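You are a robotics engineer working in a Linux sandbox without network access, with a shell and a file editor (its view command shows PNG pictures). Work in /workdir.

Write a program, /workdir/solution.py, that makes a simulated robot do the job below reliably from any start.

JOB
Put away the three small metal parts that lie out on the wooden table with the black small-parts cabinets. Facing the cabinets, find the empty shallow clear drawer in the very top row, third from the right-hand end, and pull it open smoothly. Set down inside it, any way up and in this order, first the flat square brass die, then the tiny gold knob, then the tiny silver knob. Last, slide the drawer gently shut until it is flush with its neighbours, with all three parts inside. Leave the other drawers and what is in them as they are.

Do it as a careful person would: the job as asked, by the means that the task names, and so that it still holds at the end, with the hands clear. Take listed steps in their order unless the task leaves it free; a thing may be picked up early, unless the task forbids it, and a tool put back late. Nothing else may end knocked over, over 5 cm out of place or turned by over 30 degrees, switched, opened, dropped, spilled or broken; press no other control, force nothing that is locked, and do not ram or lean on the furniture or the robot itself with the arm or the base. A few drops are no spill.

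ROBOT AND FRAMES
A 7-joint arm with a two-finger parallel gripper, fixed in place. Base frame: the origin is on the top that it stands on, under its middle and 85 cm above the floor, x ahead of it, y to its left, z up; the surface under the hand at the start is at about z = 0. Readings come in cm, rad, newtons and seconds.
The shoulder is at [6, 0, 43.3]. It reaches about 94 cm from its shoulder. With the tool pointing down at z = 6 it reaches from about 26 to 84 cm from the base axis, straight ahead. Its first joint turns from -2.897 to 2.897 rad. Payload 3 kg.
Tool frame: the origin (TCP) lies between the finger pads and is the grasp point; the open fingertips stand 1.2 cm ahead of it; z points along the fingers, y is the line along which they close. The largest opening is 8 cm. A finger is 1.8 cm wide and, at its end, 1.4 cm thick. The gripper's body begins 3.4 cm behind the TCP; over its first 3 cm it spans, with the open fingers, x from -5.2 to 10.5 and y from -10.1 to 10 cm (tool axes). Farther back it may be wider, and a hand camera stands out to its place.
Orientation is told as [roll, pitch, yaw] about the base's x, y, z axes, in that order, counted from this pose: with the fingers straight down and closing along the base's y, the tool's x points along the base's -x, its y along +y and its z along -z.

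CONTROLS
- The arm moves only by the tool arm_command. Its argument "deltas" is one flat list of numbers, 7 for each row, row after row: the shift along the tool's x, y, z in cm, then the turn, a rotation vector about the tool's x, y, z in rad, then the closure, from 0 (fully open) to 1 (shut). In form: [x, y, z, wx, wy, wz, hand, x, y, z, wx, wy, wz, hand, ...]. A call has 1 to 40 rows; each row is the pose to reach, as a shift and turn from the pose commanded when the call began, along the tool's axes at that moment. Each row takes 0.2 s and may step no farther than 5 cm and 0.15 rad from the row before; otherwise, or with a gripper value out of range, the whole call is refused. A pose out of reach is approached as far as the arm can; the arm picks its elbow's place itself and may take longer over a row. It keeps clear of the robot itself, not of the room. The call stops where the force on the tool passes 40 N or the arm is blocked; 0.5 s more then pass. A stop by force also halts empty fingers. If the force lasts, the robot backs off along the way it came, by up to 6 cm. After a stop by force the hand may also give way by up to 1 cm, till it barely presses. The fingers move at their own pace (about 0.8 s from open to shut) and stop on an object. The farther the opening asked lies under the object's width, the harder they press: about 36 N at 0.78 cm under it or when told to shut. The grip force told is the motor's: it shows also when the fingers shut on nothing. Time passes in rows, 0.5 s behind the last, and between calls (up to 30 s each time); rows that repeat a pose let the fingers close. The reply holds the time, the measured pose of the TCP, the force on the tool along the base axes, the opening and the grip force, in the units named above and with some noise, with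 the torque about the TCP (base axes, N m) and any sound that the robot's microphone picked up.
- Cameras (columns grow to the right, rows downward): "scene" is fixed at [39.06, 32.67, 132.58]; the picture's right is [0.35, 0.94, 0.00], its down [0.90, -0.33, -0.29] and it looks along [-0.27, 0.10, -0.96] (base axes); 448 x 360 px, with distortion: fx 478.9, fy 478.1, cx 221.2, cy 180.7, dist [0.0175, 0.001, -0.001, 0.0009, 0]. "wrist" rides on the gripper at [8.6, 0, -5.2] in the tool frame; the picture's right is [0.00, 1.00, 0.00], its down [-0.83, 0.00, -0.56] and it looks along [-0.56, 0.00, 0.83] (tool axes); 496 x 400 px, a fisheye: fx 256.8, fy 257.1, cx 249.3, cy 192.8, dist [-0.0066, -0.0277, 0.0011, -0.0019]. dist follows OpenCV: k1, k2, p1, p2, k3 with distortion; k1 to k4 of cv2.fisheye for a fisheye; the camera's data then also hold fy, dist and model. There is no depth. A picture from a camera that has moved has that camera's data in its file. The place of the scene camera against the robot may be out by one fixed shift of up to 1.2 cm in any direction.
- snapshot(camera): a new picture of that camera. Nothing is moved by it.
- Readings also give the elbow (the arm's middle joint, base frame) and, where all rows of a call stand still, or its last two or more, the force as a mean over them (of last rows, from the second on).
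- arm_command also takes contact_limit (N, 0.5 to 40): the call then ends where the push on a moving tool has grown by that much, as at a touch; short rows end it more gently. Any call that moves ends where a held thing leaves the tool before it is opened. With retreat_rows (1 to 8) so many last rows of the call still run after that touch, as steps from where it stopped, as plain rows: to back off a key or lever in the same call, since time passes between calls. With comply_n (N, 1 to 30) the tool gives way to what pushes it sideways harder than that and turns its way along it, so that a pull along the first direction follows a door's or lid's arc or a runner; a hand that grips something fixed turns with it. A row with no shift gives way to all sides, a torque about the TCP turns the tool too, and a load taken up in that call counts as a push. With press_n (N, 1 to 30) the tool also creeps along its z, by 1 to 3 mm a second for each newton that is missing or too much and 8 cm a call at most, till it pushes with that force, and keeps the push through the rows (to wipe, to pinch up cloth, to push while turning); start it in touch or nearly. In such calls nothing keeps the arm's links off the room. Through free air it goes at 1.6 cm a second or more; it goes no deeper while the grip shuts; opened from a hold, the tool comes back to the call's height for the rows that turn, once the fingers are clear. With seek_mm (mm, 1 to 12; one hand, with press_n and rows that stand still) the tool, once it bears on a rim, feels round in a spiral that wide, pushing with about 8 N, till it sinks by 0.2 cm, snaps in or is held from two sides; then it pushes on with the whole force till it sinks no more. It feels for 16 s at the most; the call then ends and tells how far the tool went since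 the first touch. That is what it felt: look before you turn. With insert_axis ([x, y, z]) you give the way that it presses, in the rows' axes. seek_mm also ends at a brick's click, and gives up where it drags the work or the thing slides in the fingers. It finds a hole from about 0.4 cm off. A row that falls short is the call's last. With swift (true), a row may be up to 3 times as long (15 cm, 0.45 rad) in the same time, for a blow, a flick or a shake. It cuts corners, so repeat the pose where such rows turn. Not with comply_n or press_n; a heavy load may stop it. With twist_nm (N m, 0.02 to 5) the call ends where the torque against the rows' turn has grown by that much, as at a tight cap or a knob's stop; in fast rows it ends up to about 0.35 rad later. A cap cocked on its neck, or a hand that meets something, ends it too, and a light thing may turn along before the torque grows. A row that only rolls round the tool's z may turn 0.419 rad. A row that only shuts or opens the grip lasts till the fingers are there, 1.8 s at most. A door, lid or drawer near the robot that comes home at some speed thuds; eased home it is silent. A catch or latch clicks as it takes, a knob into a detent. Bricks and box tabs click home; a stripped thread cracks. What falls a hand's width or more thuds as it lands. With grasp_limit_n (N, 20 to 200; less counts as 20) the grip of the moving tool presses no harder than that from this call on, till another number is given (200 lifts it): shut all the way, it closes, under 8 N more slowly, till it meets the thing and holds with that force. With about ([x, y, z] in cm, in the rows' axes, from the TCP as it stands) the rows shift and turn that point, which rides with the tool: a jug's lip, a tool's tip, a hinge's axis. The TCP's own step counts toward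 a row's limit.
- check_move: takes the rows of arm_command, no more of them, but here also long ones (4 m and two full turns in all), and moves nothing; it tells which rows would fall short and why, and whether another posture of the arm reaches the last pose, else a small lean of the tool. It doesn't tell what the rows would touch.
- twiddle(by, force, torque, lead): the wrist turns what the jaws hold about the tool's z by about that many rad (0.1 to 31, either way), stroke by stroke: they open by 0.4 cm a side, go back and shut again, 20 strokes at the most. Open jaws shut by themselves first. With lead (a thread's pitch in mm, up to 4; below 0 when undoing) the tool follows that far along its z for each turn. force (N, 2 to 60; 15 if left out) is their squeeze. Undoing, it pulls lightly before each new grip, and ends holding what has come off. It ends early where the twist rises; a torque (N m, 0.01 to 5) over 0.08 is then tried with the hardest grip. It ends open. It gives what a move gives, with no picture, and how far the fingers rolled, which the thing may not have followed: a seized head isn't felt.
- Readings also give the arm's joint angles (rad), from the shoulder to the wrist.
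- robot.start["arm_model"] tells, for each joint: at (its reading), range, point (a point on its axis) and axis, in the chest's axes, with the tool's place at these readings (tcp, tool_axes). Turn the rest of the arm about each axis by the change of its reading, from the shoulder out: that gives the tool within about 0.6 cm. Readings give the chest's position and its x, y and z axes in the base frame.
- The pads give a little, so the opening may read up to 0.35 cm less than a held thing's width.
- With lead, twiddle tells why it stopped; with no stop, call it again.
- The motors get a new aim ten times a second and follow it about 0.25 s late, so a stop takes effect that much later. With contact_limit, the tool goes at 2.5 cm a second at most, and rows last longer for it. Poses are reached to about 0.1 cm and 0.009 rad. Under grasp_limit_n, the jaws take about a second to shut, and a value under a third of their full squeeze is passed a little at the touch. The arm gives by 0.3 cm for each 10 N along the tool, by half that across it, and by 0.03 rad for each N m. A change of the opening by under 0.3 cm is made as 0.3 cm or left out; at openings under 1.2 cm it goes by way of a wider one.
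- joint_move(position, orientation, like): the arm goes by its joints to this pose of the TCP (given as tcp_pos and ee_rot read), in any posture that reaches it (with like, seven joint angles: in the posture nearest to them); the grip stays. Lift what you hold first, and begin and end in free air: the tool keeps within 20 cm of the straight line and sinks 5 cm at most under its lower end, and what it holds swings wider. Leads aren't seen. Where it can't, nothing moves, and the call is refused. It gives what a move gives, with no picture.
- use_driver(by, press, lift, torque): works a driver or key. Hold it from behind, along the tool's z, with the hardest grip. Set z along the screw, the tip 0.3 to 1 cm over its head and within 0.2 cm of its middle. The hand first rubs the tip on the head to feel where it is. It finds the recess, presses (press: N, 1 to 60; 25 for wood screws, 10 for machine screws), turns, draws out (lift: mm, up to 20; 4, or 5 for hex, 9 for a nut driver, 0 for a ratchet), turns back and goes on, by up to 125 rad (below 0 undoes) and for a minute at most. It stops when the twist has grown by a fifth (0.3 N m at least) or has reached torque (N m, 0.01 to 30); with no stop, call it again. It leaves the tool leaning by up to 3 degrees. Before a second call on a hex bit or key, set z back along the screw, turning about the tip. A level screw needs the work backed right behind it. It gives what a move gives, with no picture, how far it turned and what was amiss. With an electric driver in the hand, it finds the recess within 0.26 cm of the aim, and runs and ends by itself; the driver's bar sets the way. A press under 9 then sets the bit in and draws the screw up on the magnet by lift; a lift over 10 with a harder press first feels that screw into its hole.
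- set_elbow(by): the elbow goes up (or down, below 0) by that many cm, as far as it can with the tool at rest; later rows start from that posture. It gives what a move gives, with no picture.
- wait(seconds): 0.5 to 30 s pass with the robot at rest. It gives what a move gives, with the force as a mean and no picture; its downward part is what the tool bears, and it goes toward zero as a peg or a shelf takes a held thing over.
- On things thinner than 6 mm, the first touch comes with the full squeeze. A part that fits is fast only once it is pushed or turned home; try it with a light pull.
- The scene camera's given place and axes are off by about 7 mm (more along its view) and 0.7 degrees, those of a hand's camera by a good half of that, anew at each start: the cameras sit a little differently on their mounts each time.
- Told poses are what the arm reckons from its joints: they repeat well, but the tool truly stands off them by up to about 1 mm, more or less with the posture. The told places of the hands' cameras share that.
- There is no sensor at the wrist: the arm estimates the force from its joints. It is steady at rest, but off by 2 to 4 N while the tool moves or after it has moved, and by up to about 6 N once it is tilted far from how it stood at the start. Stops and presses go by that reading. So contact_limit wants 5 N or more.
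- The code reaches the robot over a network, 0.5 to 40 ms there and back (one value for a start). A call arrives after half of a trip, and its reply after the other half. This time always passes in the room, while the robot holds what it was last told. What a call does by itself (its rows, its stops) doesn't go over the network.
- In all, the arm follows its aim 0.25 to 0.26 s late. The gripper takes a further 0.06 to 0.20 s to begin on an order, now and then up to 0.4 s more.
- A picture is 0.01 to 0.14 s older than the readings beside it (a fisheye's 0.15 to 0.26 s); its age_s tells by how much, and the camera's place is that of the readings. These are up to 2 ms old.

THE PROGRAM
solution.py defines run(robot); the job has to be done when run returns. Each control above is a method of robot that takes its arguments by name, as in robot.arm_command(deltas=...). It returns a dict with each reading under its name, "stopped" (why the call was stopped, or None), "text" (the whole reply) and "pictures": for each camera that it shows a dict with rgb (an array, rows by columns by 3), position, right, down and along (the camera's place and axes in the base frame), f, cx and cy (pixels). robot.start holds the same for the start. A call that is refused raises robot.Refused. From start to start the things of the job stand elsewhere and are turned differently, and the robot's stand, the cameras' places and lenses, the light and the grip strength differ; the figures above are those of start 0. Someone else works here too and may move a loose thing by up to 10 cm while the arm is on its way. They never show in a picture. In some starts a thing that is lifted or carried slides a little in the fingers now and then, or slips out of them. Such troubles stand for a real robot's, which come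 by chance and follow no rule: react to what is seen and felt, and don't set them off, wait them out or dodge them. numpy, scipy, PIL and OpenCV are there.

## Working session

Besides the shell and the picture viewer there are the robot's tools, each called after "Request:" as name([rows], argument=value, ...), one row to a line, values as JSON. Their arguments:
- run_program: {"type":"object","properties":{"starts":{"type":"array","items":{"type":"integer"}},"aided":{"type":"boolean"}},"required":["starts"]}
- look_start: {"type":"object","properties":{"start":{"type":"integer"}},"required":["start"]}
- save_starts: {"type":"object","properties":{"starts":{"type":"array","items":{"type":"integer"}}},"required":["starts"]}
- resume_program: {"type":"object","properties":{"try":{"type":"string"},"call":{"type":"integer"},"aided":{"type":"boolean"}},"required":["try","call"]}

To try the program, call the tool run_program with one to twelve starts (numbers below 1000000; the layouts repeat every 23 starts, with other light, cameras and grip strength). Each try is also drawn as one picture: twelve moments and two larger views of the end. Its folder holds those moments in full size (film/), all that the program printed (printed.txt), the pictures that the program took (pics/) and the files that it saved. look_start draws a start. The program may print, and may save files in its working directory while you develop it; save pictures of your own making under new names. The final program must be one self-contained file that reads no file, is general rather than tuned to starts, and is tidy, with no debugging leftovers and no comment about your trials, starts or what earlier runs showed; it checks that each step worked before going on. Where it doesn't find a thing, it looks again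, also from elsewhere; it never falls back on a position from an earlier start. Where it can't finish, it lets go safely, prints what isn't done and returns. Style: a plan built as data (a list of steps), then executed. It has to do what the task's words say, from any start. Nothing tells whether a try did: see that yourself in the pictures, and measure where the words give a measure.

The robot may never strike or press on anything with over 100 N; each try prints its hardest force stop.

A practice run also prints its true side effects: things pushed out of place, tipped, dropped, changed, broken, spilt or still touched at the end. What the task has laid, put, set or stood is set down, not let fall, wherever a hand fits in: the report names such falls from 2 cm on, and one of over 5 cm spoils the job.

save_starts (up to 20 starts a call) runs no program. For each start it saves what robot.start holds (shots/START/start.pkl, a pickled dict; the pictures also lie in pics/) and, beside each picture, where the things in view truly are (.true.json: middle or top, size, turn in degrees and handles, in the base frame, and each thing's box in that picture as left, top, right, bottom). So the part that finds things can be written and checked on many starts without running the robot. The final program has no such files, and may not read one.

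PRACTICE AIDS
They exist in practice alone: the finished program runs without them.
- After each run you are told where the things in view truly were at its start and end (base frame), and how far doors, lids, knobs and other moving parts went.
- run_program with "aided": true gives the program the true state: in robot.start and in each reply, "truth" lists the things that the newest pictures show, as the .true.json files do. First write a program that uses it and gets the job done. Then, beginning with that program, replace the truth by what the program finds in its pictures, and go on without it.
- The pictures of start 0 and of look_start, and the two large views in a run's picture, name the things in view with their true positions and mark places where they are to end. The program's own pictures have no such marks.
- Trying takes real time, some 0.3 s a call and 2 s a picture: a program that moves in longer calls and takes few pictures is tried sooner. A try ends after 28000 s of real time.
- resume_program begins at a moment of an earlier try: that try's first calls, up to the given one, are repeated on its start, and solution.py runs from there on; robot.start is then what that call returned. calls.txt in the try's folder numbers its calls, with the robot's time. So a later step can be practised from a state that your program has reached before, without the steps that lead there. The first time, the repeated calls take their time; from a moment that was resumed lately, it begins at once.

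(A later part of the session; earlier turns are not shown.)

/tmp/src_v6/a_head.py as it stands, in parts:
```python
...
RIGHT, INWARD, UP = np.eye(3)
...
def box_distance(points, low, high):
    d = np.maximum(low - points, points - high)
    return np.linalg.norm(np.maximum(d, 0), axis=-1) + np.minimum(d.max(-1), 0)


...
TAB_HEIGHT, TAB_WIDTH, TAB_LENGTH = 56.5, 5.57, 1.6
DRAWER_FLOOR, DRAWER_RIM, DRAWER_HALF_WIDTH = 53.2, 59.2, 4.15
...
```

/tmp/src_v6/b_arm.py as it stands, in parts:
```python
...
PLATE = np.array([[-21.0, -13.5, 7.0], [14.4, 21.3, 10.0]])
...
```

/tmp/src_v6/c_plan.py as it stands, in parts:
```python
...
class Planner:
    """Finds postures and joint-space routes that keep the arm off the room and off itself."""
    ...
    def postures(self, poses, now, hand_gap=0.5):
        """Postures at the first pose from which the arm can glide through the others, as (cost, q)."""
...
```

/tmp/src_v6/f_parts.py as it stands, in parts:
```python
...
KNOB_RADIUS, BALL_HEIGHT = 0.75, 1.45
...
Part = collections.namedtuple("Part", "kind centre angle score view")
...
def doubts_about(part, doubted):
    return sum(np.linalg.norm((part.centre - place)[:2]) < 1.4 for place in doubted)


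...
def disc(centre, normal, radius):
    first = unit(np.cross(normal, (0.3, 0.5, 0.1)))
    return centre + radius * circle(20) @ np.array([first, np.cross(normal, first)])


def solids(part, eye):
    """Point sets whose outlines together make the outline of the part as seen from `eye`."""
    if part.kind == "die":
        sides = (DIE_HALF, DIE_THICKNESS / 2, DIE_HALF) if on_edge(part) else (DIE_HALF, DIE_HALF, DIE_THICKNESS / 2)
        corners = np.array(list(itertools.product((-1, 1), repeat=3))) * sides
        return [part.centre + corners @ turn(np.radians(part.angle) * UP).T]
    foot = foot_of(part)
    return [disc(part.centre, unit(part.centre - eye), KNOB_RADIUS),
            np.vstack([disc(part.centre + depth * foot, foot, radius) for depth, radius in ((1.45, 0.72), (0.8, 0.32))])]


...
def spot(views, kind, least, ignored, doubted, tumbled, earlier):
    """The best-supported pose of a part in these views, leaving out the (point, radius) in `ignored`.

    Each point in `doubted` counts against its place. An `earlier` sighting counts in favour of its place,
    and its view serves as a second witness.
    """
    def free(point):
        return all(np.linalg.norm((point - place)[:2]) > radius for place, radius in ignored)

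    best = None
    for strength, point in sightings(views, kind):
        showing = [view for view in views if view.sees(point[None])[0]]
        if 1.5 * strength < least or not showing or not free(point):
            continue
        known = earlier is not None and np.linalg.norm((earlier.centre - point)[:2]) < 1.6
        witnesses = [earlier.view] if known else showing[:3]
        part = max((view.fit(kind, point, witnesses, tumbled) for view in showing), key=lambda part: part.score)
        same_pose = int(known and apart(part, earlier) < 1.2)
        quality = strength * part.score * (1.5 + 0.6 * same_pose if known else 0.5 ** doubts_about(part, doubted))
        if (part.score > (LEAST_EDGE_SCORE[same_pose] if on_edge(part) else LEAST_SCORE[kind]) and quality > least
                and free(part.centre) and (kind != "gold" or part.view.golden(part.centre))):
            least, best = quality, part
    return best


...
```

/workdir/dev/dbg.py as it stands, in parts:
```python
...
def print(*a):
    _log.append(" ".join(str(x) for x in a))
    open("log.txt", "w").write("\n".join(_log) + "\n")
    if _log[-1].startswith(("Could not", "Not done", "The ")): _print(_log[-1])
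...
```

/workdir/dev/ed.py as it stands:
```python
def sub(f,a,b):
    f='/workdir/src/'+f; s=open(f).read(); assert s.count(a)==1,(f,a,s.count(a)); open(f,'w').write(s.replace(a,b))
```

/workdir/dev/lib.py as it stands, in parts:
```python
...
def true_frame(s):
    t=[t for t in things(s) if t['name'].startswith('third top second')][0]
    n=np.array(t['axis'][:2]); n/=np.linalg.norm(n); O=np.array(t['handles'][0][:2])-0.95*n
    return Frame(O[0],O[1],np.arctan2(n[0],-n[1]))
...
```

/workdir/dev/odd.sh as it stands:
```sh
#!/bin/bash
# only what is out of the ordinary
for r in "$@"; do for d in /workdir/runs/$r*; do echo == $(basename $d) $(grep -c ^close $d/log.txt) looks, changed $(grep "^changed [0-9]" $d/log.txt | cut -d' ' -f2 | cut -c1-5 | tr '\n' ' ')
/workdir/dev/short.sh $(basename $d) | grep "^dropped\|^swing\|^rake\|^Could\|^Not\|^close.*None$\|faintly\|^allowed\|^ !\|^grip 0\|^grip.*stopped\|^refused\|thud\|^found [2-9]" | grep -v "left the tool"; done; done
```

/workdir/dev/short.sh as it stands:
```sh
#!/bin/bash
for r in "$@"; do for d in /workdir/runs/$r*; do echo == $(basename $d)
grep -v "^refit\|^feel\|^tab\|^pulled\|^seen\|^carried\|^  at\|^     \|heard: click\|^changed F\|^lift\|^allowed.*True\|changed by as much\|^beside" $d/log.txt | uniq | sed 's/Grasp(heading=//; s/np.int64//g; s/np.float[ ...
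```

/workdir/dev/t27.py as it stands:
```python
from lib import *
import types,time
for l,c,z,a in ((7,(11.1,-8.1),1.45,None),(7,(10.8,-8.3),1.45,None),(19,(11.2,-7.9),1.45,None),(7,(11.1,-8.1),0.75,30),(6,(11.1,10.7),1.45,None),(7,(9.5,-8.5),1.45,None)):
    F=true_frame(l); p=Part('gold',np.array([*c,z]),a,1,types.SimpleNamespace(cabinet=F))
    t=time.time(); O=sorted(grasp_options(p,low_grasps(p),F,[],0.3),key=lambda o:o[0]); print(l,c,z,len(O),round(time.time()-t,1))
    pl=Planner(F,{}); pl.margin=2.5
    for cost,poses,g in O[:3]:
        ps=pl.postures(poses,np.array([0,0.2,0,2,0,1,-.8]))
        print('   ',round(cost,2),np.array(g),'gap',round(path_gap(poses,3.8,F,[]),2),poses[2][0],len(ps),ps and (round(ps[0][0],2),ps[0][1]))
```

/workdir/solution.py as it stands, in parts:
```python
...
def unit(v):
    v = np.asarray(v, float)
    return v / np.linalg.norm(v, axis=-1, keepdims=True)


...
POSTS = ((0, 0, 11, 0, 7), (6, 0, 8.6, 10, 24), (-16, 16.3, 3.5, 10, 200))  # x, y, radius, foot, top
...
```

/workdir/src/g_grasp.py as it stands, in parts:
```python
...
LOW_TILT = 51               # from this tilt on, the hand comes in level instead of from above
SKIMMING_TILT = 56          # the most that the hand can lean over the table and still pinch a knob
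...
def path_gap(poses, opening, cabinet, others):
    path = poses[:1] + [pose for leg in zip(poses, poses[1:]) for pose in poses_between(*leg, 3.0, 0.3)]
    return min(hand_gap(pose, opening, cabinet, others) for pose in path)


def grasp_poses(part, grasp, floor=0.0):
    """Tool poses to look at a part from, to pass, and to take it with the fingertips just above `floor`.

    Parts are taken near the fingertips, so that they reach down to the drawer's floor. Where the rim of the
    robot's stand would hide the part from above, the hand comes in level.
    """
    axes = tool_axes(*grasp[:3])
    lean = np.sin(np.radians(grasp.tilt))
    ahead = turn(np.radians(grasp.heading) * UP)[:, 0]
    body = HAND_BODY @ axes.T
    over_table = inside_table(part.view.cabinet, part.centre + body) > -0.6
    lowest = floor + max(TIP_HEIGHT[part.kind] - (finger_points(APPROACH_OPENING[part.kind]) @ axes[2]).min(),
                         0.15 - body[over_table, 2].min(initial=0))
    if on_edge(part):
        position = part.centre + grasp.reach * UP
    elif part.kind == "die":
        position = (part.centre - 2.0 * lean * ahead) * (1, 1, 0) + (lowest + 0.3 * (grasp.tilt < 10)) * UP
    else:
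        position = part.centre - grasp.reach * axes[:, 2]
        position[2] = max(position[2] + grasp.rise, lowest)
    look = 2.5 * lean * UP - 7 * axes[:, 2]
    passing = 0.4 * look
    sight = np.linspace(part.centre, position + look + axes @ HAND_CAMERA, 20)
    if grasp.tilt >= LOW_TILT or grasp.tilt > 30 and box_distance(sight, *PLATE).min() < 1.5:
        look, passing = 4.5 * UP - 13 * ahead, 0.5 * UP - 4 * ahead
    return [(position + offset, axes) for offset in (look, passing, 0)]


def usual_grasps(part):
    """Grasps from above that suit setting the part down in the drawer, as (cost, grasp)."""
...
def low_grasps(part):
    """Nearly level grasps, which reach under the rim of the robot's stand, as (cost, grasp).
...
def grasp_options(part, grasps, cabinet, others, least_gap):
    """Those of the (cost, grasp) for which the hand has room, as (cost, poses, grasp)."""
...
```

View /tmp/s.png

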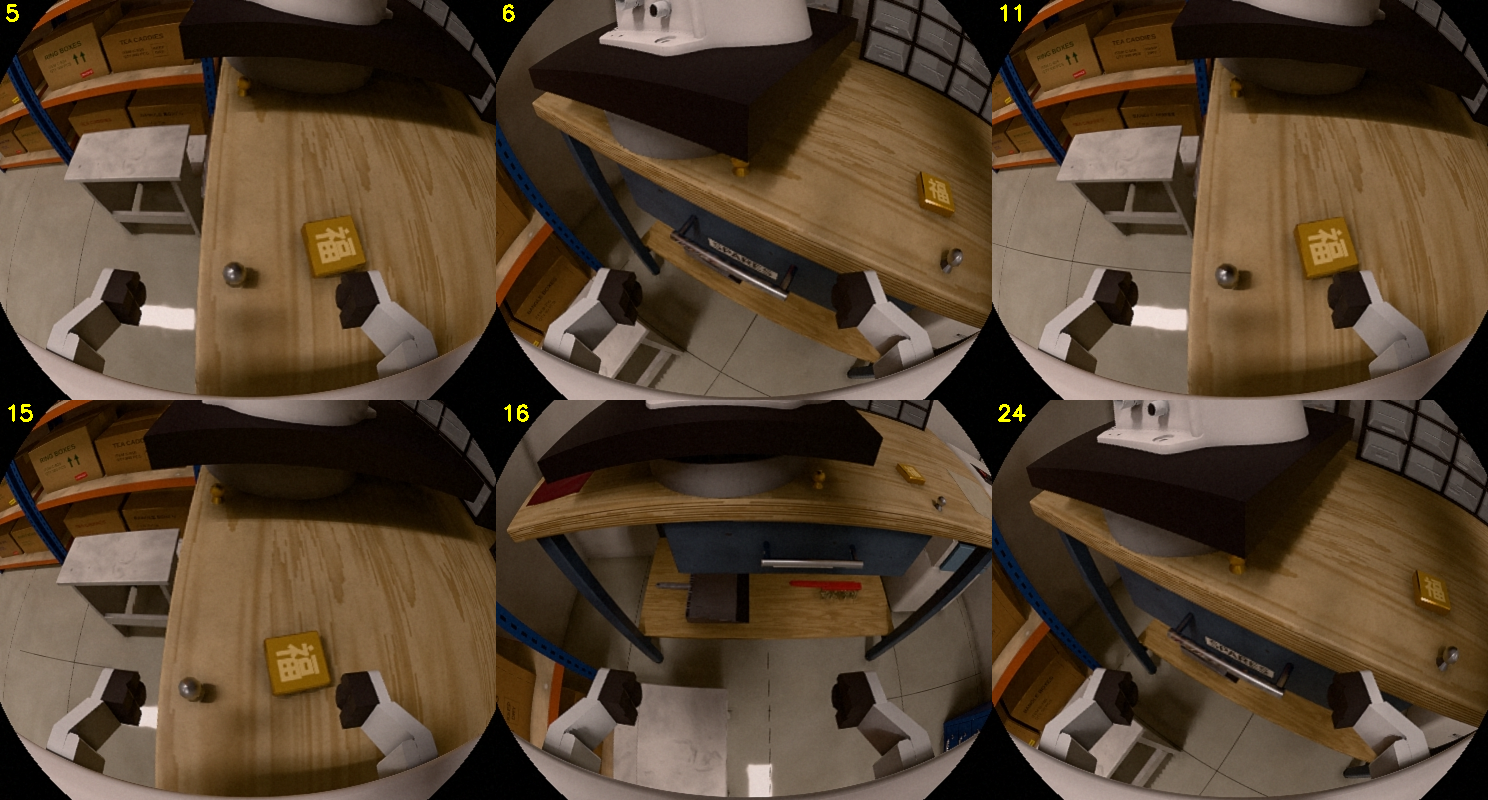

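```bash
cd /workdir && python3 - <<'E'
import sys; sys.path.insert(0,'dev')
from ed import sub
sub('g_grasp.py','''    if grasp.tilt >= LOW_TILT or grasp.tilt > 30 and box_distance(sight, *PLATE).min() < 1.5:
        look, passing = 4.5 * UP - 13 * ahead, 0.5 * UP - 4 * ahead
''','''    if grasp.tilt >= LOW_TILT or grasp.tilt > 30 and box_distance(sight, *PLATE).min() < 1.5:
        look = UP - 16 * ahead if grasp.tilt > SKIMMING_TILT else 4.5 * UP - 13 * ahead
        passing = 0.5 * UP - 4 * ahead
''')
E
dev/mk.sh; cat > dev/t30.py <<'E'
from lib import *
import types
F=true_frame(7); 
p=Part('silver',np.array([15.96,4.02,1.45]),None,1,types.SimpleNamespace(cabinet=F))
others=[Part('gold',np.array([30.18,1.42,1.45]),None,1,None),Part('die',np.array([36.85,8.76,.6]),66,1,None)]
pl=Planner(F,{}); pl.margin=2.5
for oth in (others,[]):
  print('usual',[(round(c,2),np.array(g)) for c,_,g in grasp_options(p,usual_grasps(p),F,oth,0.3)])
  for cost,poses,g in sorted(grasp_options(p,low_grasps(p),F,oth,0.3),key=lambda o:o[0])[:8]:
    ps=pl.postures(poses,np.array([0,0.2,0,2,0,1,-.8]))
    print('   ',round(cost,2),np.array(g),'gap',round(path_gap(poses,3.8,F,oth),2),(p.centre-poses[2][0])@poses[2][1],len(ps),ps and (round(ps[0][0],2)))
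E
cd dev && python3 t30.py; python3 t27.py; grep -n -A8 "skew=15" ../runs/054_start306/log.txt | cut -c1-250; grep -c "skew=-\?1[05]" ../runs/*/log.txt | grep -v ":0"; grep -h -A3 "skew=-\?1[05]" ../runs/*/log.txt | grep "^close\|^grip" | cut -c1-170
```

```text
usual []
    0.58 [180.   54.   15.    0.5   0. ] gap 0.63 [-0.33  0.06  0.73] 22 0.47
    0.67 [180.   56.   15.    0.5   0. ] gap 0.98 [-0.48  0.08  0.82] 24 0.47
    0.67 [180.   56.   10.    0.5   0. ] gap 0.59 [-0.38  0.04  0.75] 22 0.47
    0.89 [180.   54.   10.    0.7   0. ] gap 0.58 [-0.12  0.01  0.78] 23 0.47
    0.98 [180.   54.   15.    0.7   0. ] gap 0.8 [-0.24  0.05  0.87] 22 0.47
    1.2 [180.   56.   15.    0.7   0. ] gap 1.05 [-0.39  0.07  0.96] 26 0.47
    1.34 [180.   56.   10.    0.7   0. ] gap 0.57 [-0.29  0.03  0.89] 23 0.46
    1.43 [180.   54.   10.    0.9   0. ] gap 0.57 [-0.02  0.    0.92] 17 0.47
usual []
    0.51 [180.   56.   10.    0.5   0. ] gap 0.78 [-0.38  0.04  0.75] 21 0.47
    0.58 [180.   54.   15.    0.5   0. ] gap 0.63 [-0.33  0.06  0.73] 21 0.48
    0.67 [180.   56.   15.    0.5   0. ] gap 0.98 [-0.48  0.08  0.82] 16 0.47
    0.82 [180.   54.   10.    0.7   0. ] gap 0.59 [-0.12  0.01  0.78] 27 0.47
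    0.98 [180.   54.   15.    0.7   0. ] gap 0.8 [-0.24  0.05  0.87] 23 0.47
    0.98 [180.   56.   10.    0.7   0. ] gap 0.95 [-0.29  0.03  0.89] 21 0.46
    1.15 [180.   56.   15.    0.7   0. ] gap 1.15 [-0.39  0.07  0.96] 20 0.47
    1.19 [180.   54.   10.    0.9   0. ] gap 0.75 [-0.02  0.    0.92] 27 0.47
7 (11.1, -8.1) 1.45 17 0.2
    2.62 [120.    74.     0.     0.5    0.45] gap 0.87 [11.34 -8.52  2.04] 28 (np.float64(0.96), array([-0.58,  1.05, -0.38,  2.04,  0.34,  1.47, -0.29]))
    2.72 [120.    74.     0.     0.5    0.25] gap 0.67 [11.34 -8.52  1.84] 24 (np.float64(0.95), array([-0.58,  1.06, -0.38,  2.03,  0.35,  1.47, -0.29]))
    2.72 [120.    70.     0.     0.5    0.25] gap 0.66 [11.33 -8.51  1.87] 25 (np.float64(1.09), array([-0.58,  1.01, -0.38,  2.09,  0.35,  1.39, -0.29]))
7 (10.8, -8.3) 1.45 21 0.3
    2.57 [130.    70.     0.     0.5    0.25] gap 0.67 [11.1  -8.66  1.87] 28 (np.float64(1.03), array([-0.49,  0.99, -0.34,  2.1 ,  0.28,  1.36, -0.27]))
    2.65 [120.    74.     0.     0.5    0.45] gap 0.84 [11.04 -8.72  2.04] 24 (np.float64(0.95), array([-0.58,  1.05, -0.38,  2.04,  0.34,  1.47, -0.3 ]))
    2.72 [130.    70.     0.     0.7    0.25] gap 0.68 [11.22 -8.8   1.94] 25 (np.float64(0.96), array([-0.46,  1.  , -0.37,  2.09,  0.3 ,  1.37, -0.29]))
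19 (11.2, -7.9) 1.45 16 0.2
    2.63 [120.    74.     0.     0.5    0.45] gap 0.8 [11.44 -8.32  2.04] 28 (np.float64(1.01), array([-0.57,  1.05, -0.38,  2.04,  0.35,  1.47, -0.29]))
    2.7 [120.    74.     0.     0.5    0.25] gap 0.67 [11.44 -8.32  1.84] 24 (np.float64(1.0), array([-0.57,  1.05, -0.38,  2.04,  0.35,  1.47, -0.29]))
    2.71 [120.    70.     0.     0.5    0.25] gap 0.65 [11.43 -8.31  1.87] 24 (np.float64(1.14), array([-0.57,  1.01, -0.37,  2.1 ,  0.35,  1.39, -0.29]))
7 (11.1, -8.1) 0.75 20 0.2
    3.33 [120.    70.     0.     0.5    0.25] gap 0.57 [11.33 -8.51  1.51] 28 (np.float64(1.09), array([-0.55,  1.03, -0.4 ,  2.08,  0.38,  1.4 , -0.31]))
    3.33 [120.    70.     0.     0.5    0.45] gap 0.57 [11.33 -8.51  1.51] 24 (np.float64(1.09), array([-0.58,  1.02, -0.38,  2.09,  0.36,  1.39, -0.29]))
    3.45 [120.    70.     0.     0.7    0.25] gap 0.57 [11.43 -8.67  1.51] 25 (np.float64(1.01), array([-0.58,  1.02, -0.38,  2.08,  0.36,  1.39, -0.29]))
6 (11.1, 10.7) 1.45 11 0.2
    1.12 [180.   56.    0.    0.7   0. ] gap 0.54 [11.68 10.7   1.99] 22 (np.float64(0.5), array([0.17, 0.64, 0.13, 2.54, 0.22, 0.93, 0.08]))
    1.26 [180.   56.    0.    0.9   0. ] gap 0.62 [11.85 10.7   1.99] 21 (np.float64(0.5), array([0.16, 0.64, 0.13, 2.53, 0.22, 0.93, 0.08]))
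    1.47 [180.   56.    0.    0.5   0. ] gap 0.46 [11.51 10.7   1.99] 19 (np.float64(0.5), array([0.17, 0.64, 0.13, 2.54, 0.22, 0.93, 0.08]))
7 (9.5, -8.5) 1.45 10 0.2
    2.58 [130.    74.     0.     0.5    0.45] gap 0.7 [ 9.81 -8.87  2.04] 27 (np.float64(1.18), array([-0.5 ,  1.03, -0.35,  2.07,  0.26,  1.43, -0.29]))
    2.59 [130.    74.     0.     0.5    0.25] gap 0.67 [ 9.81 -8.87  1.84] 28 (np.float64(1.17), array([-0.5 ,  1.04, -0.35,  2.06,  0.26,  1.43, -0.29]))
    2.66 [130.    74.     0.     0.7    0.25] gap 0.72 [ 9.93 -9.02  1.89] 26 (np.float64(1.1), array([-0.5 ,  1.04, -0.35,  2.06,  0.26,  1.43, -0.29]))
18:close Grasp(heading=180, tilt=54, skew=15, reach=0.5, rise=0) Part(kind='silver', centre=array([15.96,  4.02,  1.45]), angle=None, score=np.float32(0.6715658), view=)
19-allowed 0.6350414802478177 True
20-grip 0.0 None [16.39  4.2   2.16] [16.35  4.15  2.15]
21-lift 3.8 None
22-found 1 Part(kind='silver', centre=array([15.66, -2.22,  0.75]), angle=np.int64(212), score=np.float32(0.682757), view=)
23-found 1 Part(kind='silver', centre=array([15.65, -2.23,  0.75]), angle=np.int64(212), score=np.float32(0.6799555), view=)
24-beside Part(kind='gold', centre=array([30.27,  1.45,  1.45]), angle=None, score=np.float32(0.79133296), view=)
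25-close Grasp(heading=np.int64(156), tilt=33, skew=0, reach=0.5, rise=0) Part(kind='die', centre=array([36.85,  8.76,  0.6 ]), angle=np.int64(66), score=np.float32(0.8921125), view=)
26-allowed 14.431955627903546 True
../runs/026_start7/log.txt:2
../runs/028_start19/log.txt:1
../runs/031_start122/log.txt:2
../runs/032_start134/log.txt:1
../runs/032_start145/log.txt:3
../runs/039_start168/log.txt:3
../runs/043_start135/log.txt:1
../runs/045_start227/log.txt:1
../runs/046_start306/log.txt:1
../runs/054_start306/log.txt:1
../runs/054_start311/log.txt:2
close Grasp(heading=180, tilt=56, skew=-10, reach=0.7) Part(kind='gold', centre=array([11.16, -8.22,  1.45]), angle=None, score=np.float32(0.6652179))
grip 1.33 None [11.74 -8.32  2.39] [11.73 -8.34  2.38]
close Grasp(heading=180, tilt=54, skew=15, reach=0.5) Part(kind='silver', centre=array([16.12,  4.11,  1.45]), angle=None, score=np.float32(0.7165046))
grip 1.41 None [16.49  4.19  2.09] [16.51  4.24  2.15]
close Grasp(heading=180, tilt=56, skew=-15, reach=0.7) Part(kind='gold', centre=array([11.26, -7.77,  1.45]), angle=None, score=np.float32(0.725896))
grip 1.34 None [11.83 -7.99  2.49] [11.82 -7.96  2.5 ]
close Grasp(heading=180, tilt=56, skew=-10, reach=0.9) Part(kind='gold', centre=array([10.82, -8.15,  1.45]), angle=None, score=np.float32(0.690667), view=)
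close Grasp(heading=np.int64(65), tilt=55, skew=0, reach=0.5) Part(kind='die', centre=array([36.82,  8.9 ,  0.6 ]), angle=np.int64(66), score=np.float32(0.7803742), view=
grip 3.97 None [36.12  7.41  1.9 ] [36.16  7.4   1.87]
close Grasp(heading=180, tilt=56, skew=10, reach=0.5) Part(kind='silver', centre=array([15.83,  4.14,  1.45]), angle=None, score=np.float32(0.74546665), view=)
grip 1.35 None [16.22  4.15  2.15] [16.24  4.23  2.18]
close Grasp(heading=180, tilt=54, skew=-15, reach=0.9) Part(kind='gold', centre=array([11.13, -8.01,  1.45]), angle=None, score=np.float32(0.77771956), view=)
grip 1.31 None [11.9  -8.34  2.44] [11.83 -8.24  2.35]
close Grasp(heading=180, tilt=56, skew=-10, reach=0.9) Part(kind='gold', centre=array([11.05, -7.98,  1.45]), angle=None, score=np.float32(0.64094865), view=)
close Grasp(heading=180, tilt=56, skew=-10, reach=0.9) Part(kind='gold', centre=array([11.06, -8.01,  1.45]), angle=None, score=np.float32(0.65512097), view=)
close Grasp(heading=np.int64(66), tilt=55, skew=0, reach=0.5) Part(kind='die', centre=array([36.93,  9.09,  0.6 ]), angle=np.int64(66), score=np.float32(0.71847546), view
grip 3.96 None [36.23  7.58  1.84] [36.26  7.59  1.87]
close Grasp(heading=180, tilt=56, skew=10, reach=0.5) Part(kind='silver', centre=array([16.01,  4.27,  1.45]), angle=None, score=np.float32(0.6828127), view=)
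grip 1.36 None [16.39  4.35  2.21] [16.42  4.36  2.18]
close Grasp(heading=180, tilt=54, skew=-15, reach=0.7) Part(kind='gold', centre=array([11.24, -7.96,  1.45]), angle=None, score=np.float32(0.6441987), view=)
close Grasp(heading=180, tilt=54, skew=-15, reach=0.9) Part(kind='gold', centre=array([11.26, -7.95,  1.45]), angle=None, score=np.float32(0.6154363), view=)
close Grasp(heading=np.int64(66), tilt=55, skew=0, reach=0.5) Part(kind='die', centre=array([37.1 ,  8.98,  0.6 ]), angle=np.int64(66), score=np.float32(0.6395761), view=
close Grasp(heading=180, tilt=56, skew=10, reach=0.5) Part(kind='silver', centre=array([16.23,  4.34,  1.45]), angle=None, score=np.float32(0.6869878), view=)
grip 1.35 None [16.68  4.43  2.2 ] [16.64  4.43  2.18]
close Grasp(heading=180, tilt=51, skew=15, reach=0.5) Part(kind='gold', centre=array([12.82,  9.88,  1.45]), angle=None, score=np.float32(0.68439054), view=)
grip 1.36 None [13.26 10.03  2.25] [13.2  10.01  2.2 ]
close Grasp(heading=180, tilt=54, skew=10, reach=0.7) Part(kind='gold', centre=array([11.21, 10.18,  1.45]), angle=None, score=np.float32(0.7231753), view=)
grip 1.37 None [11.78 10.32  2.03] [11.76 10.3   2.  ]
close Grasp(heading=180, tilt=56, skew=-10, reach=0.9) Part(kind='gold', centre=array([10.97, -8.23,  1.45]), angle=None, score=np.float32(0.64411056), view=)
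close Grasp(heading=np.int64(66), tilt=50, skew=0, reach=0.5) Part(kind='die', centre=array([36.89,  8.77,  0.6 ]), angle=np.int64(67), score=np.float32(0.6832596), view=
close Grasp(heading=180, tilt=54, skew=15, reach=0.5, rise=0) Part(kind='silver', centre=array([15.96,  4.02,  1.45]), angle=None, score=np.float32(0.6715658), view=)
grip 0.0 None [16.39  4.2   2.16] [16.35  4.15  2.15]
close Grasp(heading=90, tilt=54, skew=-10, reach=0.5, rise=0) None
close Grasp(heading=90, tilt=54, skew=-10, reach=0.5, rise=0) None
close Grasp(heading=np.float64(102.04344514327138), tilt=33, skew=0, reach=0.5, rise=0) Part(kind='silver', centre=array([ 10.73, -21.82,   1.45]), angle=None, score=np.f
```

```bash
cd /workdir && python3 - <<'E'
import sys; sys.path.insert(0,'dev')
from ed import sub
sub('f_parts.py','''    Each point in `doubted` counts against its place. An `earlier` sighting counts in favour of its place,
    and its view serves as a second witness.
''','''    Each point in `doubted` counts against its place, and so does the shade round the robot's pedestal.
    An `earlier` sighting counts in favour of its place, and its view serves as a second witness.
''')
sub('f_parts.py','''        quality = strength * part.score * (1.5 + 0.6 * same_pose if known else 0.5 ** doubts_about(part, doubted))
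''','''        doubts = doubts_about(part, doubted) + int(np.hypot(*part.centre[:2]) < POSTS[0][2] + 1.9)
        quality = strength * part.score * (1.5 + 0.6 * same_pose if known else 0.5 ** doubts)
''')
sub('f_parts.py','''    return [disc(part.centre, unit(part.centre - eye), KNOB_RADIUS),
            np.vstack([disc(part.centre + depth * foot, foot, radius) for depth, radius in ((1.45, 0.72), (0.8, 0.32))])]
''','''    stem = [disc(part.centre + depth * foot, foot, radius) for depth, radius in ((BALL_HEIGHT, 0.72), (0.8, 0.32))]
    return [disc(part.centre, unit(part.centre - eye), KNOB_RADIUS), np.vstack(stem)]
''')
E
cat > dev/final.sh <<'E'
#!/bin/bash
cd /workdir
cat src/*.py | grep -v '# DEBUG' | sed 's/except self.robot.Refused as why:/except self.robot.Refused:/' > solution.py
python3 -m py_compile solution.py
awk 'length>120{print "long", NR, length}' solution.py
grep -n "print(\|open(" solution.py
python3 - <<'P'
import ast,re
src=open('solution.py').read(); t=ast.parse(src)
names=set()
for n in ast.walk(t):
    if isinstance(n,(ast.FunctionDef,ast.ClassDef)): names.add(n.name)
    if isinstance(n,ast.Name) and isinstance(n.ctx,ast.Store): names.add(n.id)
    if isinstance(n,ast.Attribute) and isinstance(n.ctx,ast.Store): names.add(n.attr)
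    if isinstance(n,ast.alias): names.add(n.name.split('.')[0] if not n.asname else n.asname)
print('used once:',[n for n in names if len(re.findall(r'\b%s\b'%n,src))<2])
for f in ast.walk(t):
    if isinstance(f,ast.FunctionDef):
        st={n.id for n in ast.walk(f) if isinstance(n,ast.Name) and isinstance(n.ctx,ast.Store)}|{a.arg for a in f.args.args}
        ld={n.id for n in ast.walk(f) if isinstance(n,ast.Name) and isinstance(n.ctx,ast.Load)}
        u=st-ld-{'_','self'}
        if u: print(f.name,u)
P
wc -l solution.py
E
chmod +x dev/final.sh; dev/final.sh; python3 -m pyflakes solution.py 2>&1 | head; dev/mk.sh; dev/odd.sh 054 | grep -v "^ *~\|mismatch" | head -40
```

```text
1612:            print("The hand could not be freed: %s." % trouble)
1638:            print("Could not %s: %s." % (step.name, trouble))
1649:            print("Not done: %s." % "; ".join(left.name for left in PLAN[done:]))
1651:    print("The three parts are in the drawer, and it is shut.")
used once: ['force', 'DRAWER_HALF_WIDTH', 'TAB_LENGTH']
1651 solution.py
python3.13: No module named pyflakes
== 054_start306 14 looks, changed 18.91 2.38 3.820
allowed 0.85 False
grip 0.0 None
rake [15.72 -2.3 0.75] 206 [17.91 -2.3 3.28]
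== 054_start311 5 looks, changed 19.39 0.0
dropped at [ -2.36 -40.35 20.55]
found 2 'gold' [ -2.58 -12.22 0.75] 343 0.64
close 90 tilt=54 skew=-10 rise=0 None
Could not put the gold knob into the drawer: the gold knob is nowhere in sight.
found 2 'gold' [ -3.85 -12.04 0.75] 340 0.65
close 90 tilt=54 skew=-10 rise=0 None
found 2 'gold' [ 3.07 -11.96 0.75] 203 0.62
Could not put the gold knob into the drawer: the gold knob lies out of the hand's reach.
Not done: put the gold knob into the drawer; put the silver knob into the drawer; slide the drawer shut.
== 054_start312 3 looks, changed 19.40 2.5 2.87
== 054_start313 3 looks, changed 19.24 2.57 2.54
== 054_start314 5 looks, changed 19.24 2.63 5.88
refused it found no way there; nothing moved
grip 0.0 None
dropped at [25.2 38.24 7.49]
== 054_start315 3 looks, changed 19.36 2.59 2.68
== 054_start316 4 looks, changed 19.56 3.49 5.82
dropped at [38.21 2.98 8.71]
== 054_start317 6 looks, changed 19.25 2.66 3.48
dropped at [31.27 4.43 8.94]
grip 0.0 None
== 054_start320 4 looks, changed 19.26 2.510 2.65
dropped at [22.22 32.67 9.17]
== 054_start321 3 looks, changed 19.33 2.59 2.99
== 054_start341 11 looks, changed 19.11 2.56 0.0 2.92
close 120.04 tilt=74 rise=0.45 None
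allowed 0.72 False
allowed 0.84 False
Could not make sure that the gold knob is within reach: the gold knob is nowhere in sight.
found 2 'gold' [11.07 -7.98 1.45] None 0.67
close 120.04 tilt=74 reach=0.7 rise=0.45 None
found faintly 'gold' [11.13 -8.04 1.45] None 0.65
dropped at [54.55 22.98 43.98]
grip 0.0 None
refused it found no way there; nothing moved
```

```bash
cd /workdir && dev/short.sh 054_start314 | sed -n 6,40p; dev/short.sh 054_start317 | sed -n 6,40p; grep -n "DRAWER_HALF_WIDTH\|TAB_LENGTH\|\.force" src/*.py dev/*.py | cut -c1-150
```

```text
rough [ 1.77 47.4 0.79]
close 211 tilt=33 rise=0 'die' [30.63 30.73 0.6 ] 30 0.88
grip 3.98 None
lowered [-0.03 0. -0.05] 3.98 None
refused it found no way there; nothing moved
changed 19.24
close -114.54 tilt=18 rise=0 'gold' [25.28 18.05 1.45] None 0.86
grip 0.0 None
found 1 'gold' [32.52 23.98 1.45] None 0.80
close -137.88 tilt=0 rise=0 'gold' [32.53 23.95 1.45] None 0.66
grip 1.44 None
lowered [ 0.03 -0.05 0.01] 1.38 None
changed 2.63
close -94.15 tilt=0 rise=0 'silver' [25.19 38.27 1.45] None 0.66
grip 1.4 None
 ! 188.5 stopped in row 4: the held thing left the tool; [25.19 38.23 7.52] 0.0
dropped at [25.2 38.24 7.49]
found 1 'silver' [27.2 39.82 0.75] 197 0.67
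close 197 tilt=0 rise=0 'silver' [25.95 39.65 0.75] 11 0.55
grip 1.43 None
lowered [ 0.02 -0.04 0. ] 1.41 None
changed 5.88
The three parts are in the drawer and it is shut.
rough [25.59 32.39 6.28]
close 186 tilt=20 rise=0 'die' [48.54 -8.55 0.6 ] 4 0.85
grip 3.97 None
lowered [ 0.03 0.02 -0.03] 3.97 None
changed 19.25
close -147.58 tilt=0 rise=0 'gold' [31.25 4.45 1.45] None 0.74
grip 1.41 None
 ! 136.1 stopped in row 6: the held thing left the tool; [31.28 4.45 4.75] 0.0
dropped at [31.27 4.43 8.94]
found 1 'gold' [31.41 4.46 1.45] None 0.73
close -170.03 tilt=18 rise=0 'gold' [31.38 4.44 1.45] None 0.78
grip 1.42 None
lowered [-0.04 0.01 -0.04] 1.38 None
changed 2.66
close -158.59 tilt=18 rise=0 'silver' [36.53 12.07 1.45] None 0.57
grip 0.0 None
found 1 'silver' [43.33 14.55 0.75] 106 0.51
close 196 tilt=0 rise=0 'silver' [43.1 14.56 1.45] None 0.66
close -158.57 tilt=0 rise=0 'silver' [43.08 14.52 1.45] None 0.66
grip 1.39 None
changed 3.48
The three parts are in the drawer and it is shut.
src/a_head.py:101:TAB_HEIGHT, TAB_WIDTH, TAB_LENGTH = 56.5, 5.57, 1.6
src/a_head.py:102:DRAWER_FLOOR, DRAWER_RIM, DRAWER_HALF_WIDTH = 53.2, 59.2, 4.15
src/c_plan.py:145:        self.force = np.array(reply["ft_force"], float)
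src/h_job.py:245:            print("feel", out, arm.stopped, arm.force)  # DEBUG
src/h_job.py:269:        print("tab", arm.width, arm.force @ self.cabinet.axes, self.cabinet.to_local(arm.position))  # DEBUG
src/h_job.py:278:        print("pulled", arm.width, arm.force @ self.cabinet.axes, self.cabinet.to_local(arm.position))  # DEBUG
src/h_job.py:475:                print("  at", arm.position, pose[0], arm.force)  # DEBUG
dev/e12.py:10:            arm.glide(P+(z0+dz)*UP,A,speed=.5); arm.rest(); s+=' %.2f:%.1f'%(arm.position[2]-z0,arm.force[2])
dev/e12.py:11:            if dz==.3: f0=arm.force[2]
dev/e12.py:12:            if arm.force[2]-f0>8: break
dev/xbase.py:38:    print(arm.position, arm.force)
dev/xbase.py:46:    s = "%s tcp %s tilt %.1f w %.2f F %s" % (tag, arm.position, np.degrees(np.arccos(-arm.axes[2, 2])), arm.width, arm.force)
```

```bash
cd /workdir && tail -9 runs/054_start317/log.txt | cut -c1-200; python3 - <<'E'
import sys; sys.path.insert(0,'dev')
from ed import sub
sub('a_head.py','TAB_HEIGHT, TAB_WIDTH, TAB_LENGTH = 56.5, 5.57, 1.6','TAB_HEIGHT, TAB_WIDTH = 56.5, 5.57')
sub('a_head.py','DRAWER_FLOOR, DRAWER_RIM, DRAWER_HALF_WIDTH = 53.2, 59.2, 4.15','DRAWER_FLOOR, DRAWER_RIM = 53.2, 59.2')
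sub('c_plan.py','''np.array(reply["ft_force"], float)
''','''np.array(reply["ft_force"], float)  # DEBUG
''')
E
dev/final.sh; cp solution.py /tmp/final_a.py; grep -n "#" solution.py | grep -v "# -----" | cut -c1-170
```

```text
carried 1.38 None
  ! 233.1 stopped in row 11: the force on the tool changed by as much as was asked; the commanded pose now lies on the row's line, as far along as the tool got [25.18 23.6  57.15] 1.38
  ! 235.8 stopped in row 3: the force on the tool changed by as much as was asked; the commanded pose now lies on the row's line, as far along as the tool got [25.2  23.61 57.14] 1.38
lowered [ 0.06 -0.01  1.34] 1.38 stopped in row 3: the force on the tool changed by as much as was asked; the commanded pose now lies on the row's line, as far along as the tool got
changed 3.48
  ~ 259.7 ['heard: click']
  ! 263.4 stopped in row 16: the force on the tool changed by as much as was asked; the commanded pose now lies on the row's line, as far along as the tool got [25.16 30.57 56.99] 6.78
feel 0.0302157606164897 stopped in row 16: the force on the tool changed by as much as was asked; the commanded pose now lies on the row's line, as far along as the tool got [ 0.4 -0.2  2.2]
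The three parts are in the drawer, and it is shut.
1611:            print("The hand could not be freed: %s." % trouble)
1637:            print("Could not %s: %s." % (step.name, trouble))
1648:            print("Not done: %s." % "; ".join(left.name for left in PLAN[done:]))
1650:    print("The three parts are in the drawer, and it is shut.")
used once: []
1650 solution.py
93:SURROUNDINGS = np.array([[[-200, 16.0, -90], [200, 60, 250]],      # wall
94:                         [[34.0, -32, -90], [90, 20, 20]],         # machine beside the table
95:                         [[-200, -200, -90], [-76, 20, 250]]])     # shelving
120:POSTS = ((0, 0, 11, 0, 7), (6, 0, 8.6, 10, 24), (-16, 16.3, 3.5, 10, 200))  # x, y, radius, foot, top
122:# Link, centre (with all joints at zero) and radius of the balls that cover the arm and the hand.
271:        swivel = abs(np.sin(first[:, 1]) * np.sin(first[:, 2]))  # the arm does not keep to an elbow far aside
550:# Odds of a dark, a wooden, a dim and a light pixel on: the background, the table, a cabinet's shell, its front.
636:        if along is UP:  # the drawers' sides show through their fronts and shift the bar toward the viewer
673:LEAST_EDGE_SCORE = (0.66, 0.4)  # for the die on its edge, which any strip of shade resembles: at first sight, again
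675:# `centre` is the middle of the die or of a knob's ball. `angle` is the direction of a level
676:# side of the die, the direction of a lying knob's foot, or None for a standing knob. `score` tells
677:# how well that outline fits in `view`.
914:TIP_HEIGHT = {"die": 0.13, "gold": 0.25, "silver": 0.25}    # of the fingertips over the table
915:LOW_TILT = 51               # from this tilt on, the hand comes in level instead of from above
916:SKIMMING_TILT = 56          # the most that the hand can lean over the table and still pinch a knob
918:# The far end of the die when it is held as a rake, in the tool's axes; first the middle of its lower edge.
922:# The middle of a knob's ball, or of the die on its edge, is held `reach` ahead of the TCP and `rise` lower.
1072:# Places of the hand camera in the cabinet frame: eye, target, and what may be at the picture's top.
1081:STRADDLE = 6.8              # opening of the fingers round the drawer's tab
1082:LANE = 19                   # how far from a part another can be in the way of a level hand
1083:FREE_DEPTH = 11.4           # how far out from the cabinet things pass behind the open drawer's front
1087:# A part in the hand: the grasp and the TCP's height with which it is to be set on the table, its middle in
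1088:# the tool's axes, from where to where it reaches along the tool's x, and the poses by which it was taken.
1108:        self.room_views = []    # pictures of the furniture, each with the arm's posture
1109:        self.shots = []         # hand pictures that show the drawers' fronts
1110:        self.overviews = []     # views of the whole table
1111:        self.seen = {}          # the parts on the table, as they were last seen
1112:        self.clues = {}         # where to look first for a part that is not in `seen`
1113:        self.mirages = {kind: [] for kind in NAMES}  # places where a part seemed to lie but did not
1114:        self.handled = set()    # the parts that have been touched, and so may lie any way up
1115:        self.least_gaps = {}    # for a part by the robot's stand, the room that the hand has been found to need
1118:        self.inspection = None  # the posture for looking into the drawer
1119:        self.contents = None    # how the drawer's floor last looked from there
1228:            self.locate("die")  # or a corner of it might be taken for a knob
1330:        # The grip has drawn the hand to the tab's true middle; the aim follows, so as not to pull askew.
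1416:        if self.holding() and arm.width < width - 0.08:  # it is working its way out of the fingers
1504:                self.held = self.held._replace(grasp=Grasp(0, 55), height=2.4)  # to be laid down flat again
```

Request:
run_program(starts=[690,691,692,693,694,695,696,697,698,699,700,701])

```text
start 690: the program ran to its end; ended at 215 s after 117 calls; force stops 0; side effects: none; picture: runs/055_start690/film.png
truly, at the start (base frame, cm): third top second small parts cabinet drawer middle [7.5, 63.4, 54.9], slid to 0.0 (shut 0.0, open 12.5); brass die middle [31.6, 20.6, 0.6], turned -157.0 degrees; lid knob middle [25.6, 12.2, 1.1], turned 170.0 degrees; lid knob middle [40.9, 41.1, 1.1], turned 134.0 degrees; third top left small parts cabinet drawer middle [0.7, 56.5, 54.9], slid to 0.0 (shut 0.0, open 12.5); fourth top right small parts cabinet drawer middle [-10.6, 45.3, 54.9], slid to 0.0 (shut 0.0, open 12.5); third second left small parts cabinet drawer middle [0.7, 56.5, 47.6], slid to 0.0 (shut 0.0, open 12.5); third top third small parts cabinet drawer middle [14.4, 70.2, 54.9], slid to 0.0 (shut 0.0, open 12.5); fourth top third small parts cabinet drawer middle [-17.4, 38.4, 54.9], slid to 0.0 (shut 0.0, open 12.5); third second second small parts cabinet drawer middle [7.5, 63.4, 47.6], slid to 0.0 (shut 0.0, open 12.5); fourth second right small parts cabinet drawer middle [-10.6, 45.3, 47.6], slid to 0.0 (shut 0.0, open 12.5); third second third small parts cabinet drawer middle [14.4, 70.2, 47.6], slid to 0.0 (shut 0.0, open 12.5); third third left small parts cabinet drawer middle [0.7, 56.5, 40.3], slid to 0.0 (shut 0.0, open 12.5); fourth second third small parts cabinet drawer middle [-17.4, 38.4, 47.6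], slid to 0.0 (shut 0.0, open 12.5); third top right small parts cabinet drawer middle [21.3, 77.1, 54.9], slid to 0.0 (shut 0.0, open 12.5); third third second small parts cabinet drawer middle [7.5, 63.4, 40.3], slid to 0.0 (shut 0.0, open 12.5)
truly, at the end (base frame, cm): third top second small parts cabinet drawer middle [7.5, 63.4, 54.9], slid to -0.0 (shut 0.0, open 12.5); third top third small parts cabinet drawer middle [14.4, 70.2, 54.9], slid to 0.0 (shut 0.0, open 12.5); third top left small parts cabinet drawer middle [0.7, 56.5, 54.9], slid to 0.0 (shut 0.0, open 12.5); third second second small parts cabinet drawer middle [7.5, 63.4, 47.6], slid to 0.0 (shut 0.0, open 12.5); third second third small parts cabinet drawer middle [14.4, 70.2, 47.6], slid to 0.0 (shut 0.0, open 12.5); third second left small parts cabinet drawer middle [0.7, 56.5, 47.6], slid to 0.0 (shut 0.0, open 12.5); third top right small parts cabinet drawer middle [21.3, 77.1, 54.9], slid to 0.0 (shut 0.0, open 12.5); third third second small parts cabinet drawer middle [7.5, 63.4, 40.3], slid to 0.0 (shut 0.0, open 12.5); third third third small parts cabinet drawer middle [14.4, 70.2, 40.3], slid to 0.0 (shut 0.0, open 12.5); third third left small parts cabinet drawer middle [0.7, 56.5, 40.3], slid to 0.0 (shut 0.0, open 12.5); third second right small parts cabinet drawer middle [21.3, 77.1, 47.6], slid to 0.0 (shut 0.0, open 12.5); fourth top right small parts cabinet drawer middle [-10.6, 45.3, 54.9], slid to 0.0 (shut 0.0, open 12.5); third third right small parts cabinet drawer middle [21.3, 77.1, 40.3], slid to 0.0 (shut 0.0, open 12.5); third bottom second small parts cabinet drawer middle [7.5, 63.4, 33.0], slid to 0.0 (shut 0.0, open 12.5); fourth second right small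 parts cabinet drawer middle [-10.6, 45.3, 47.6], slid to 0.0 (shut 0.0, open 12.5); third bottom third small parts cabinet drawer middle [14.4, 70.2, 33.0], slid to 0.0 (shut 0.0, open 12.5)
truly, parts that move: third top second small parts cabinet drawer slides from 0 (shut) to 125 (open) mm: 0 at the start, 0 to 122.8 on the way, -0 at the end; third top left small parts cabinet drawer slides from 0 (shut) to 125 (open) mm: 0 at the start, 0 to 0 on the way, 0 at the end; fourth top right small parts cabinet drawer slides from 0 (shut) to 125 (open) mm: 0 at the start, 0 to 0 on the way, 0 at the end; third second left small parts cabinet drawer slides from 0 (shut) to 125 (open) mm: 0 at the start, 0 to 0 on the way, 0 at the end; third top third small parts cabinet drawer slides from 0 (shut) to 125 (open) mm: 0 at the start, 0 to 0 on the way, 0 at the end; fourth top third small parts cabinet drawer slides from 0 (shut) to 125 (open) mm: 0 at the start, 0 to 0 on the way, 0 at the end; third second second small parts cabinet drawer slides from 0 (shut) to 125 (open) mm: 0 at the start, 0 to 0 on the way, 0 at the end; fourth second right small parts cabinet drawer slides from 0 (shut) to 125 (open) mm: 0 at the start, 0 to 0 on the way, 0 at the end
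The three parts are in the drawer, and it is shut.

start 691: the program ran to its end; ended at 226 s after 129 calls; force stops 0; side effects: none; picture: runs/055_start691/film.png
truly, at the start (base frame, cm): third top second small parts cabinet drawer middle [49.2, 6.6, 54.9], slid to 0.0 (shut 0.0, open 12.5); brass die middle [19.1, -24.3, 0.6], turned -178.0 degrees; third top second small parts cabinet drawer inside top [49.4, 6.7, 53.2], turned -45.0 degrees; lid knob middle [31.6, -27.8, 1.1], turned -120.0 degrees; lid knob middle [7.8, -20.0, 1.1], turned 167.0 degrees; third top third small parts cabinet drawer middle [56.1, -0.3, 54.9], slid to 0.0 (shut 0.0, open 12.5)
truly, at the end (base frame, cm): third top second small parts cabinet drawer middle [49.2, 6.6, 54.9], slid to -0.0 (shut 0.0, open 12.5); third top left small parts cabinet drawer middle [42.4, 13.5, 54.9], slid to 0.0 (shut 0.0, open 12.5); third top third small parts cabinet drawer middle [56.1, -0.3, 54.9], slid to 0.0 (shut 0.0, open 12.5); third second second small parts cabinet drawer middle [49.2, 6.6, 47.6], slid to 0.0 (shut 0.0, open 12.5); third second left small parts cabinet drawer middle [42.4, 13.5, 47.6], slid to 0.0 (shut 0.0, open 12.5); third second third small parts cabinet drawer middle [56.1, -0.3, 47.6], slid to 0.0 (shut 0.0, open 12.5); third top right small parts cabinet drawer middle [63.0, -7.1, 54.9], slid to 0.0 (shut 0.0, open 12.5); third third second small parts cabinet drawer middle [49.2, 6.6, 40.3], slid to 0.0 (shut 0.0, open 12.5); third third left small parts cabinet drawer middle [42.4, 13.5, 40.3], slid to 0.0 (shut 0.0, open 12.5); third third third small parts cabinet drawer middle [56.1, -0.3, 40.3], slid to 0.0 (shut 0.0, open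 12.5); third second right small parts cabinet drawer middle [63.0, -7.1, 47.6], slid to 0.0 (shut 0.0, open 12.5); fourth top right small parts cabinet drawer middle [31.1, 24.7, 54.9], slid to 0.0 (shut 0.0, open 12.5); fourth second right small parts cabinet drawer middle [31.1, 24.7, 47.6], slid to 0.0 (shut 0.0, open 12.5); third third right small parts cabinet drawer middle [63.0, -7.1, 40.3], slid to 0.0 (shut 0.0, open 12.5); third bottom second small parts cabinet drawer middle [49.2, 6.6, 33.0], slid to 0.0 (shut 0.0, open 12.5); third bottom left small parts cabinet drawer middle [42.4, 13.5, 33.0], slid to 0.0 (shut 0.0, open 12.5)
truly, parts that move: third top second small parts cabinet drawer slides from 0 (shut) to 125 (open) mm: 0 at the start, 0 to 123.8 on the way, -0 at the end; third top third small parts cabinet drawer slides from 0 (shut) to 125 (open) mm: 0 at the start, 0 to 0 on the way, 0 at the end; third top right small parts cabinet drawer slides from 0 (shut) to 125 (open) mm: 0 at the start, 0 to 0 on the way, 0 at the end; third second third small parts cabinet drawer slides from 0 (shut) to 125 (open) mm: 0 at the start, 0 to 0 on the way, 0 at the end; third second right small parts cabinet drawer slides from 0 (shut) to 125 (open) mm: 0 at the start, 0 to 0 on the way, 0 at the end; third second second small parts cabinet drawer slides from 0 (shut) to 125 (open) mm: 0 at the start, 0 to 0 on the way, 0 at the end; third third third small parts cabinet drawer slides from 0 (shut) to 125 (open) mm: 0 at the start, 0 to 0 on the way, 0 at the end; third third right small parts cabinet drawer slides from 0 (shut) to 125 (open) mm: 0 at the start, 0 to 0 on the way, 0 at the end
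The three parts are in the drawer, and it is shut.

start 692: the program ran to its end; ended at 393 s after 227 calls; force stops 0; side effects: none; picture: runs/055_start692/film.png
truly, at the start (base frame, cm): third top second small parts cabinet drawer middle [30.2, 39.5, 54.9], slid to 0.0 (shut 0.0, open 12.5); brass die middle [26.0, -0.2, 0.6], turned -30.0 degrees; lid knob middle [30.9, -1.8, 1.1], turned -2.0 degrees; third top third small parts cabinet drawer middle [39.9, 39.5, 54.9], slid to 0.0 (shut 0.0, open 12.5); third top left small parts cabinet drawer middle [20.5, 39.5, 54.9], slid to 0.0 (shut 0.0, open 12.5); third top right small parts cabinet drawer middle [49.6, 39.5, 54.9], slid to 0.0 (shut 0.0, open 12.5); third second second small parts cabinet drawer middle [30.2, 39.5, 47.6], slid to 0.0 (shut 0.0, open 12.5); third second third small parts cabinet drawer middle [39.9, 39.5, 47.6], slid to 0.0 (shut 0.0, open 12.5); third second left small parts cabinet drawer middle [20.5, 39.5, 47.6], slid to 0.0 (shut 0.0, open 12.5); third second right small parts cabinet drawer middle [49.6, 39.5, 47.6], slid to 0.0 (shut 0.0, open 12.5); third third second small parts cabinet drawer middle [30.2, 39.5, 40.3], slid to 0.0 (shut 0.0, open 12.5); third third third small parts cabinet drawer middle [39.9, 39.5, 40.3], slid to 0.0 (shut 0.0, open 12.5); fourth top right small parts cabinet drawer middle [4.6, 39.5, 54.9], slid to 0.0 (shut 0.0, open 12.5); third third left small parts cabinet drawer middle [20.5, 39.5, 40.3], slid to 0.0 (shut 0.0, open 12.5); third third right small parts cabinet drawer middle [49.6, 39.5, 40.3], slid to 0.0 (shut 0.0, open 12.5); third bottom second small parts cabinet drawer middle [30.2, 39.5, 33.0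], slid to 0.0 (shut 0.0, open 12.5)
truly, at the end (base frame, cm): third top second small parts cabinet drawer middle [30.2, 39.5, 54.9], slid to -0.0 (shut 0.0, open 12.5); third top left small parts cabinet drawer middle [20.5, 39.5, 54.9], slid to 0.0 (shut 0.0, open 12.5); third top third small parts cabinet drawer middle [39.9, 39.5, 54.9], slid to 0.0 (shut 0.0, open 12.5); third second second small parts cabinet drawer middle [30.2, 39.5, 47.6], slid to 0.0 (shut 0.0, open 12.5); third second left small parts cabinet drawer middle [20.5, 39.5, 47.6], slid to 0.0 (shut 0.0, open 12.5); third second third small parts cabinet drawer middle [39.9, 39.5, 47.6], slid to 0.0 (shut 0.0, open 12.5); third top right small parts cabinet drawer middle [49.6, 39.5, 54.9], slid to 0.0 (shut 0.0, open 12.5); third third second small parts cabinet drawer middle [30.2, 39.5, 40.3], slid to 0.0 (shut 0.0, open 12.5); third third left small parts cabinet drawer middle [20.5, 39.5, 40.3], slid to 0.0 (shut 0.0, open 12.5); third third third small parts cabinet drawer middle [39.9, 39.5, 40.3], slid to 0.0 (shut 0.0, open 12.5); third second right small parts cabinet drawer middle [49.6, 39.5, 47.6], slid to 0.0 (shut 0.0, open 12.5); fourth top right small parts cabinet drawer middle [4.6, 39.5, 54.9], slid to 0.0 (shut 0.0, open 12.5); fourth second right small parts cabinet drawer middle [4.6, 39.5, 47.6], slid to 0.0 (shut 0.0, open 12.5); third bottom second small parts cabinet drawer middle [30.2, 39.5, 33.0], slid to 0.0 (shut 0.0, open 12.5); third third right small parts cabinet drawer middle [49.6, 39.5, 40.3], slid to 0.0 (shut 0.0, open 12.5); third bottom left small parts cabinet drawer middle [20.5, 39.5, 33.0], slid to 0.0 (shut 0.0, open 12.5)
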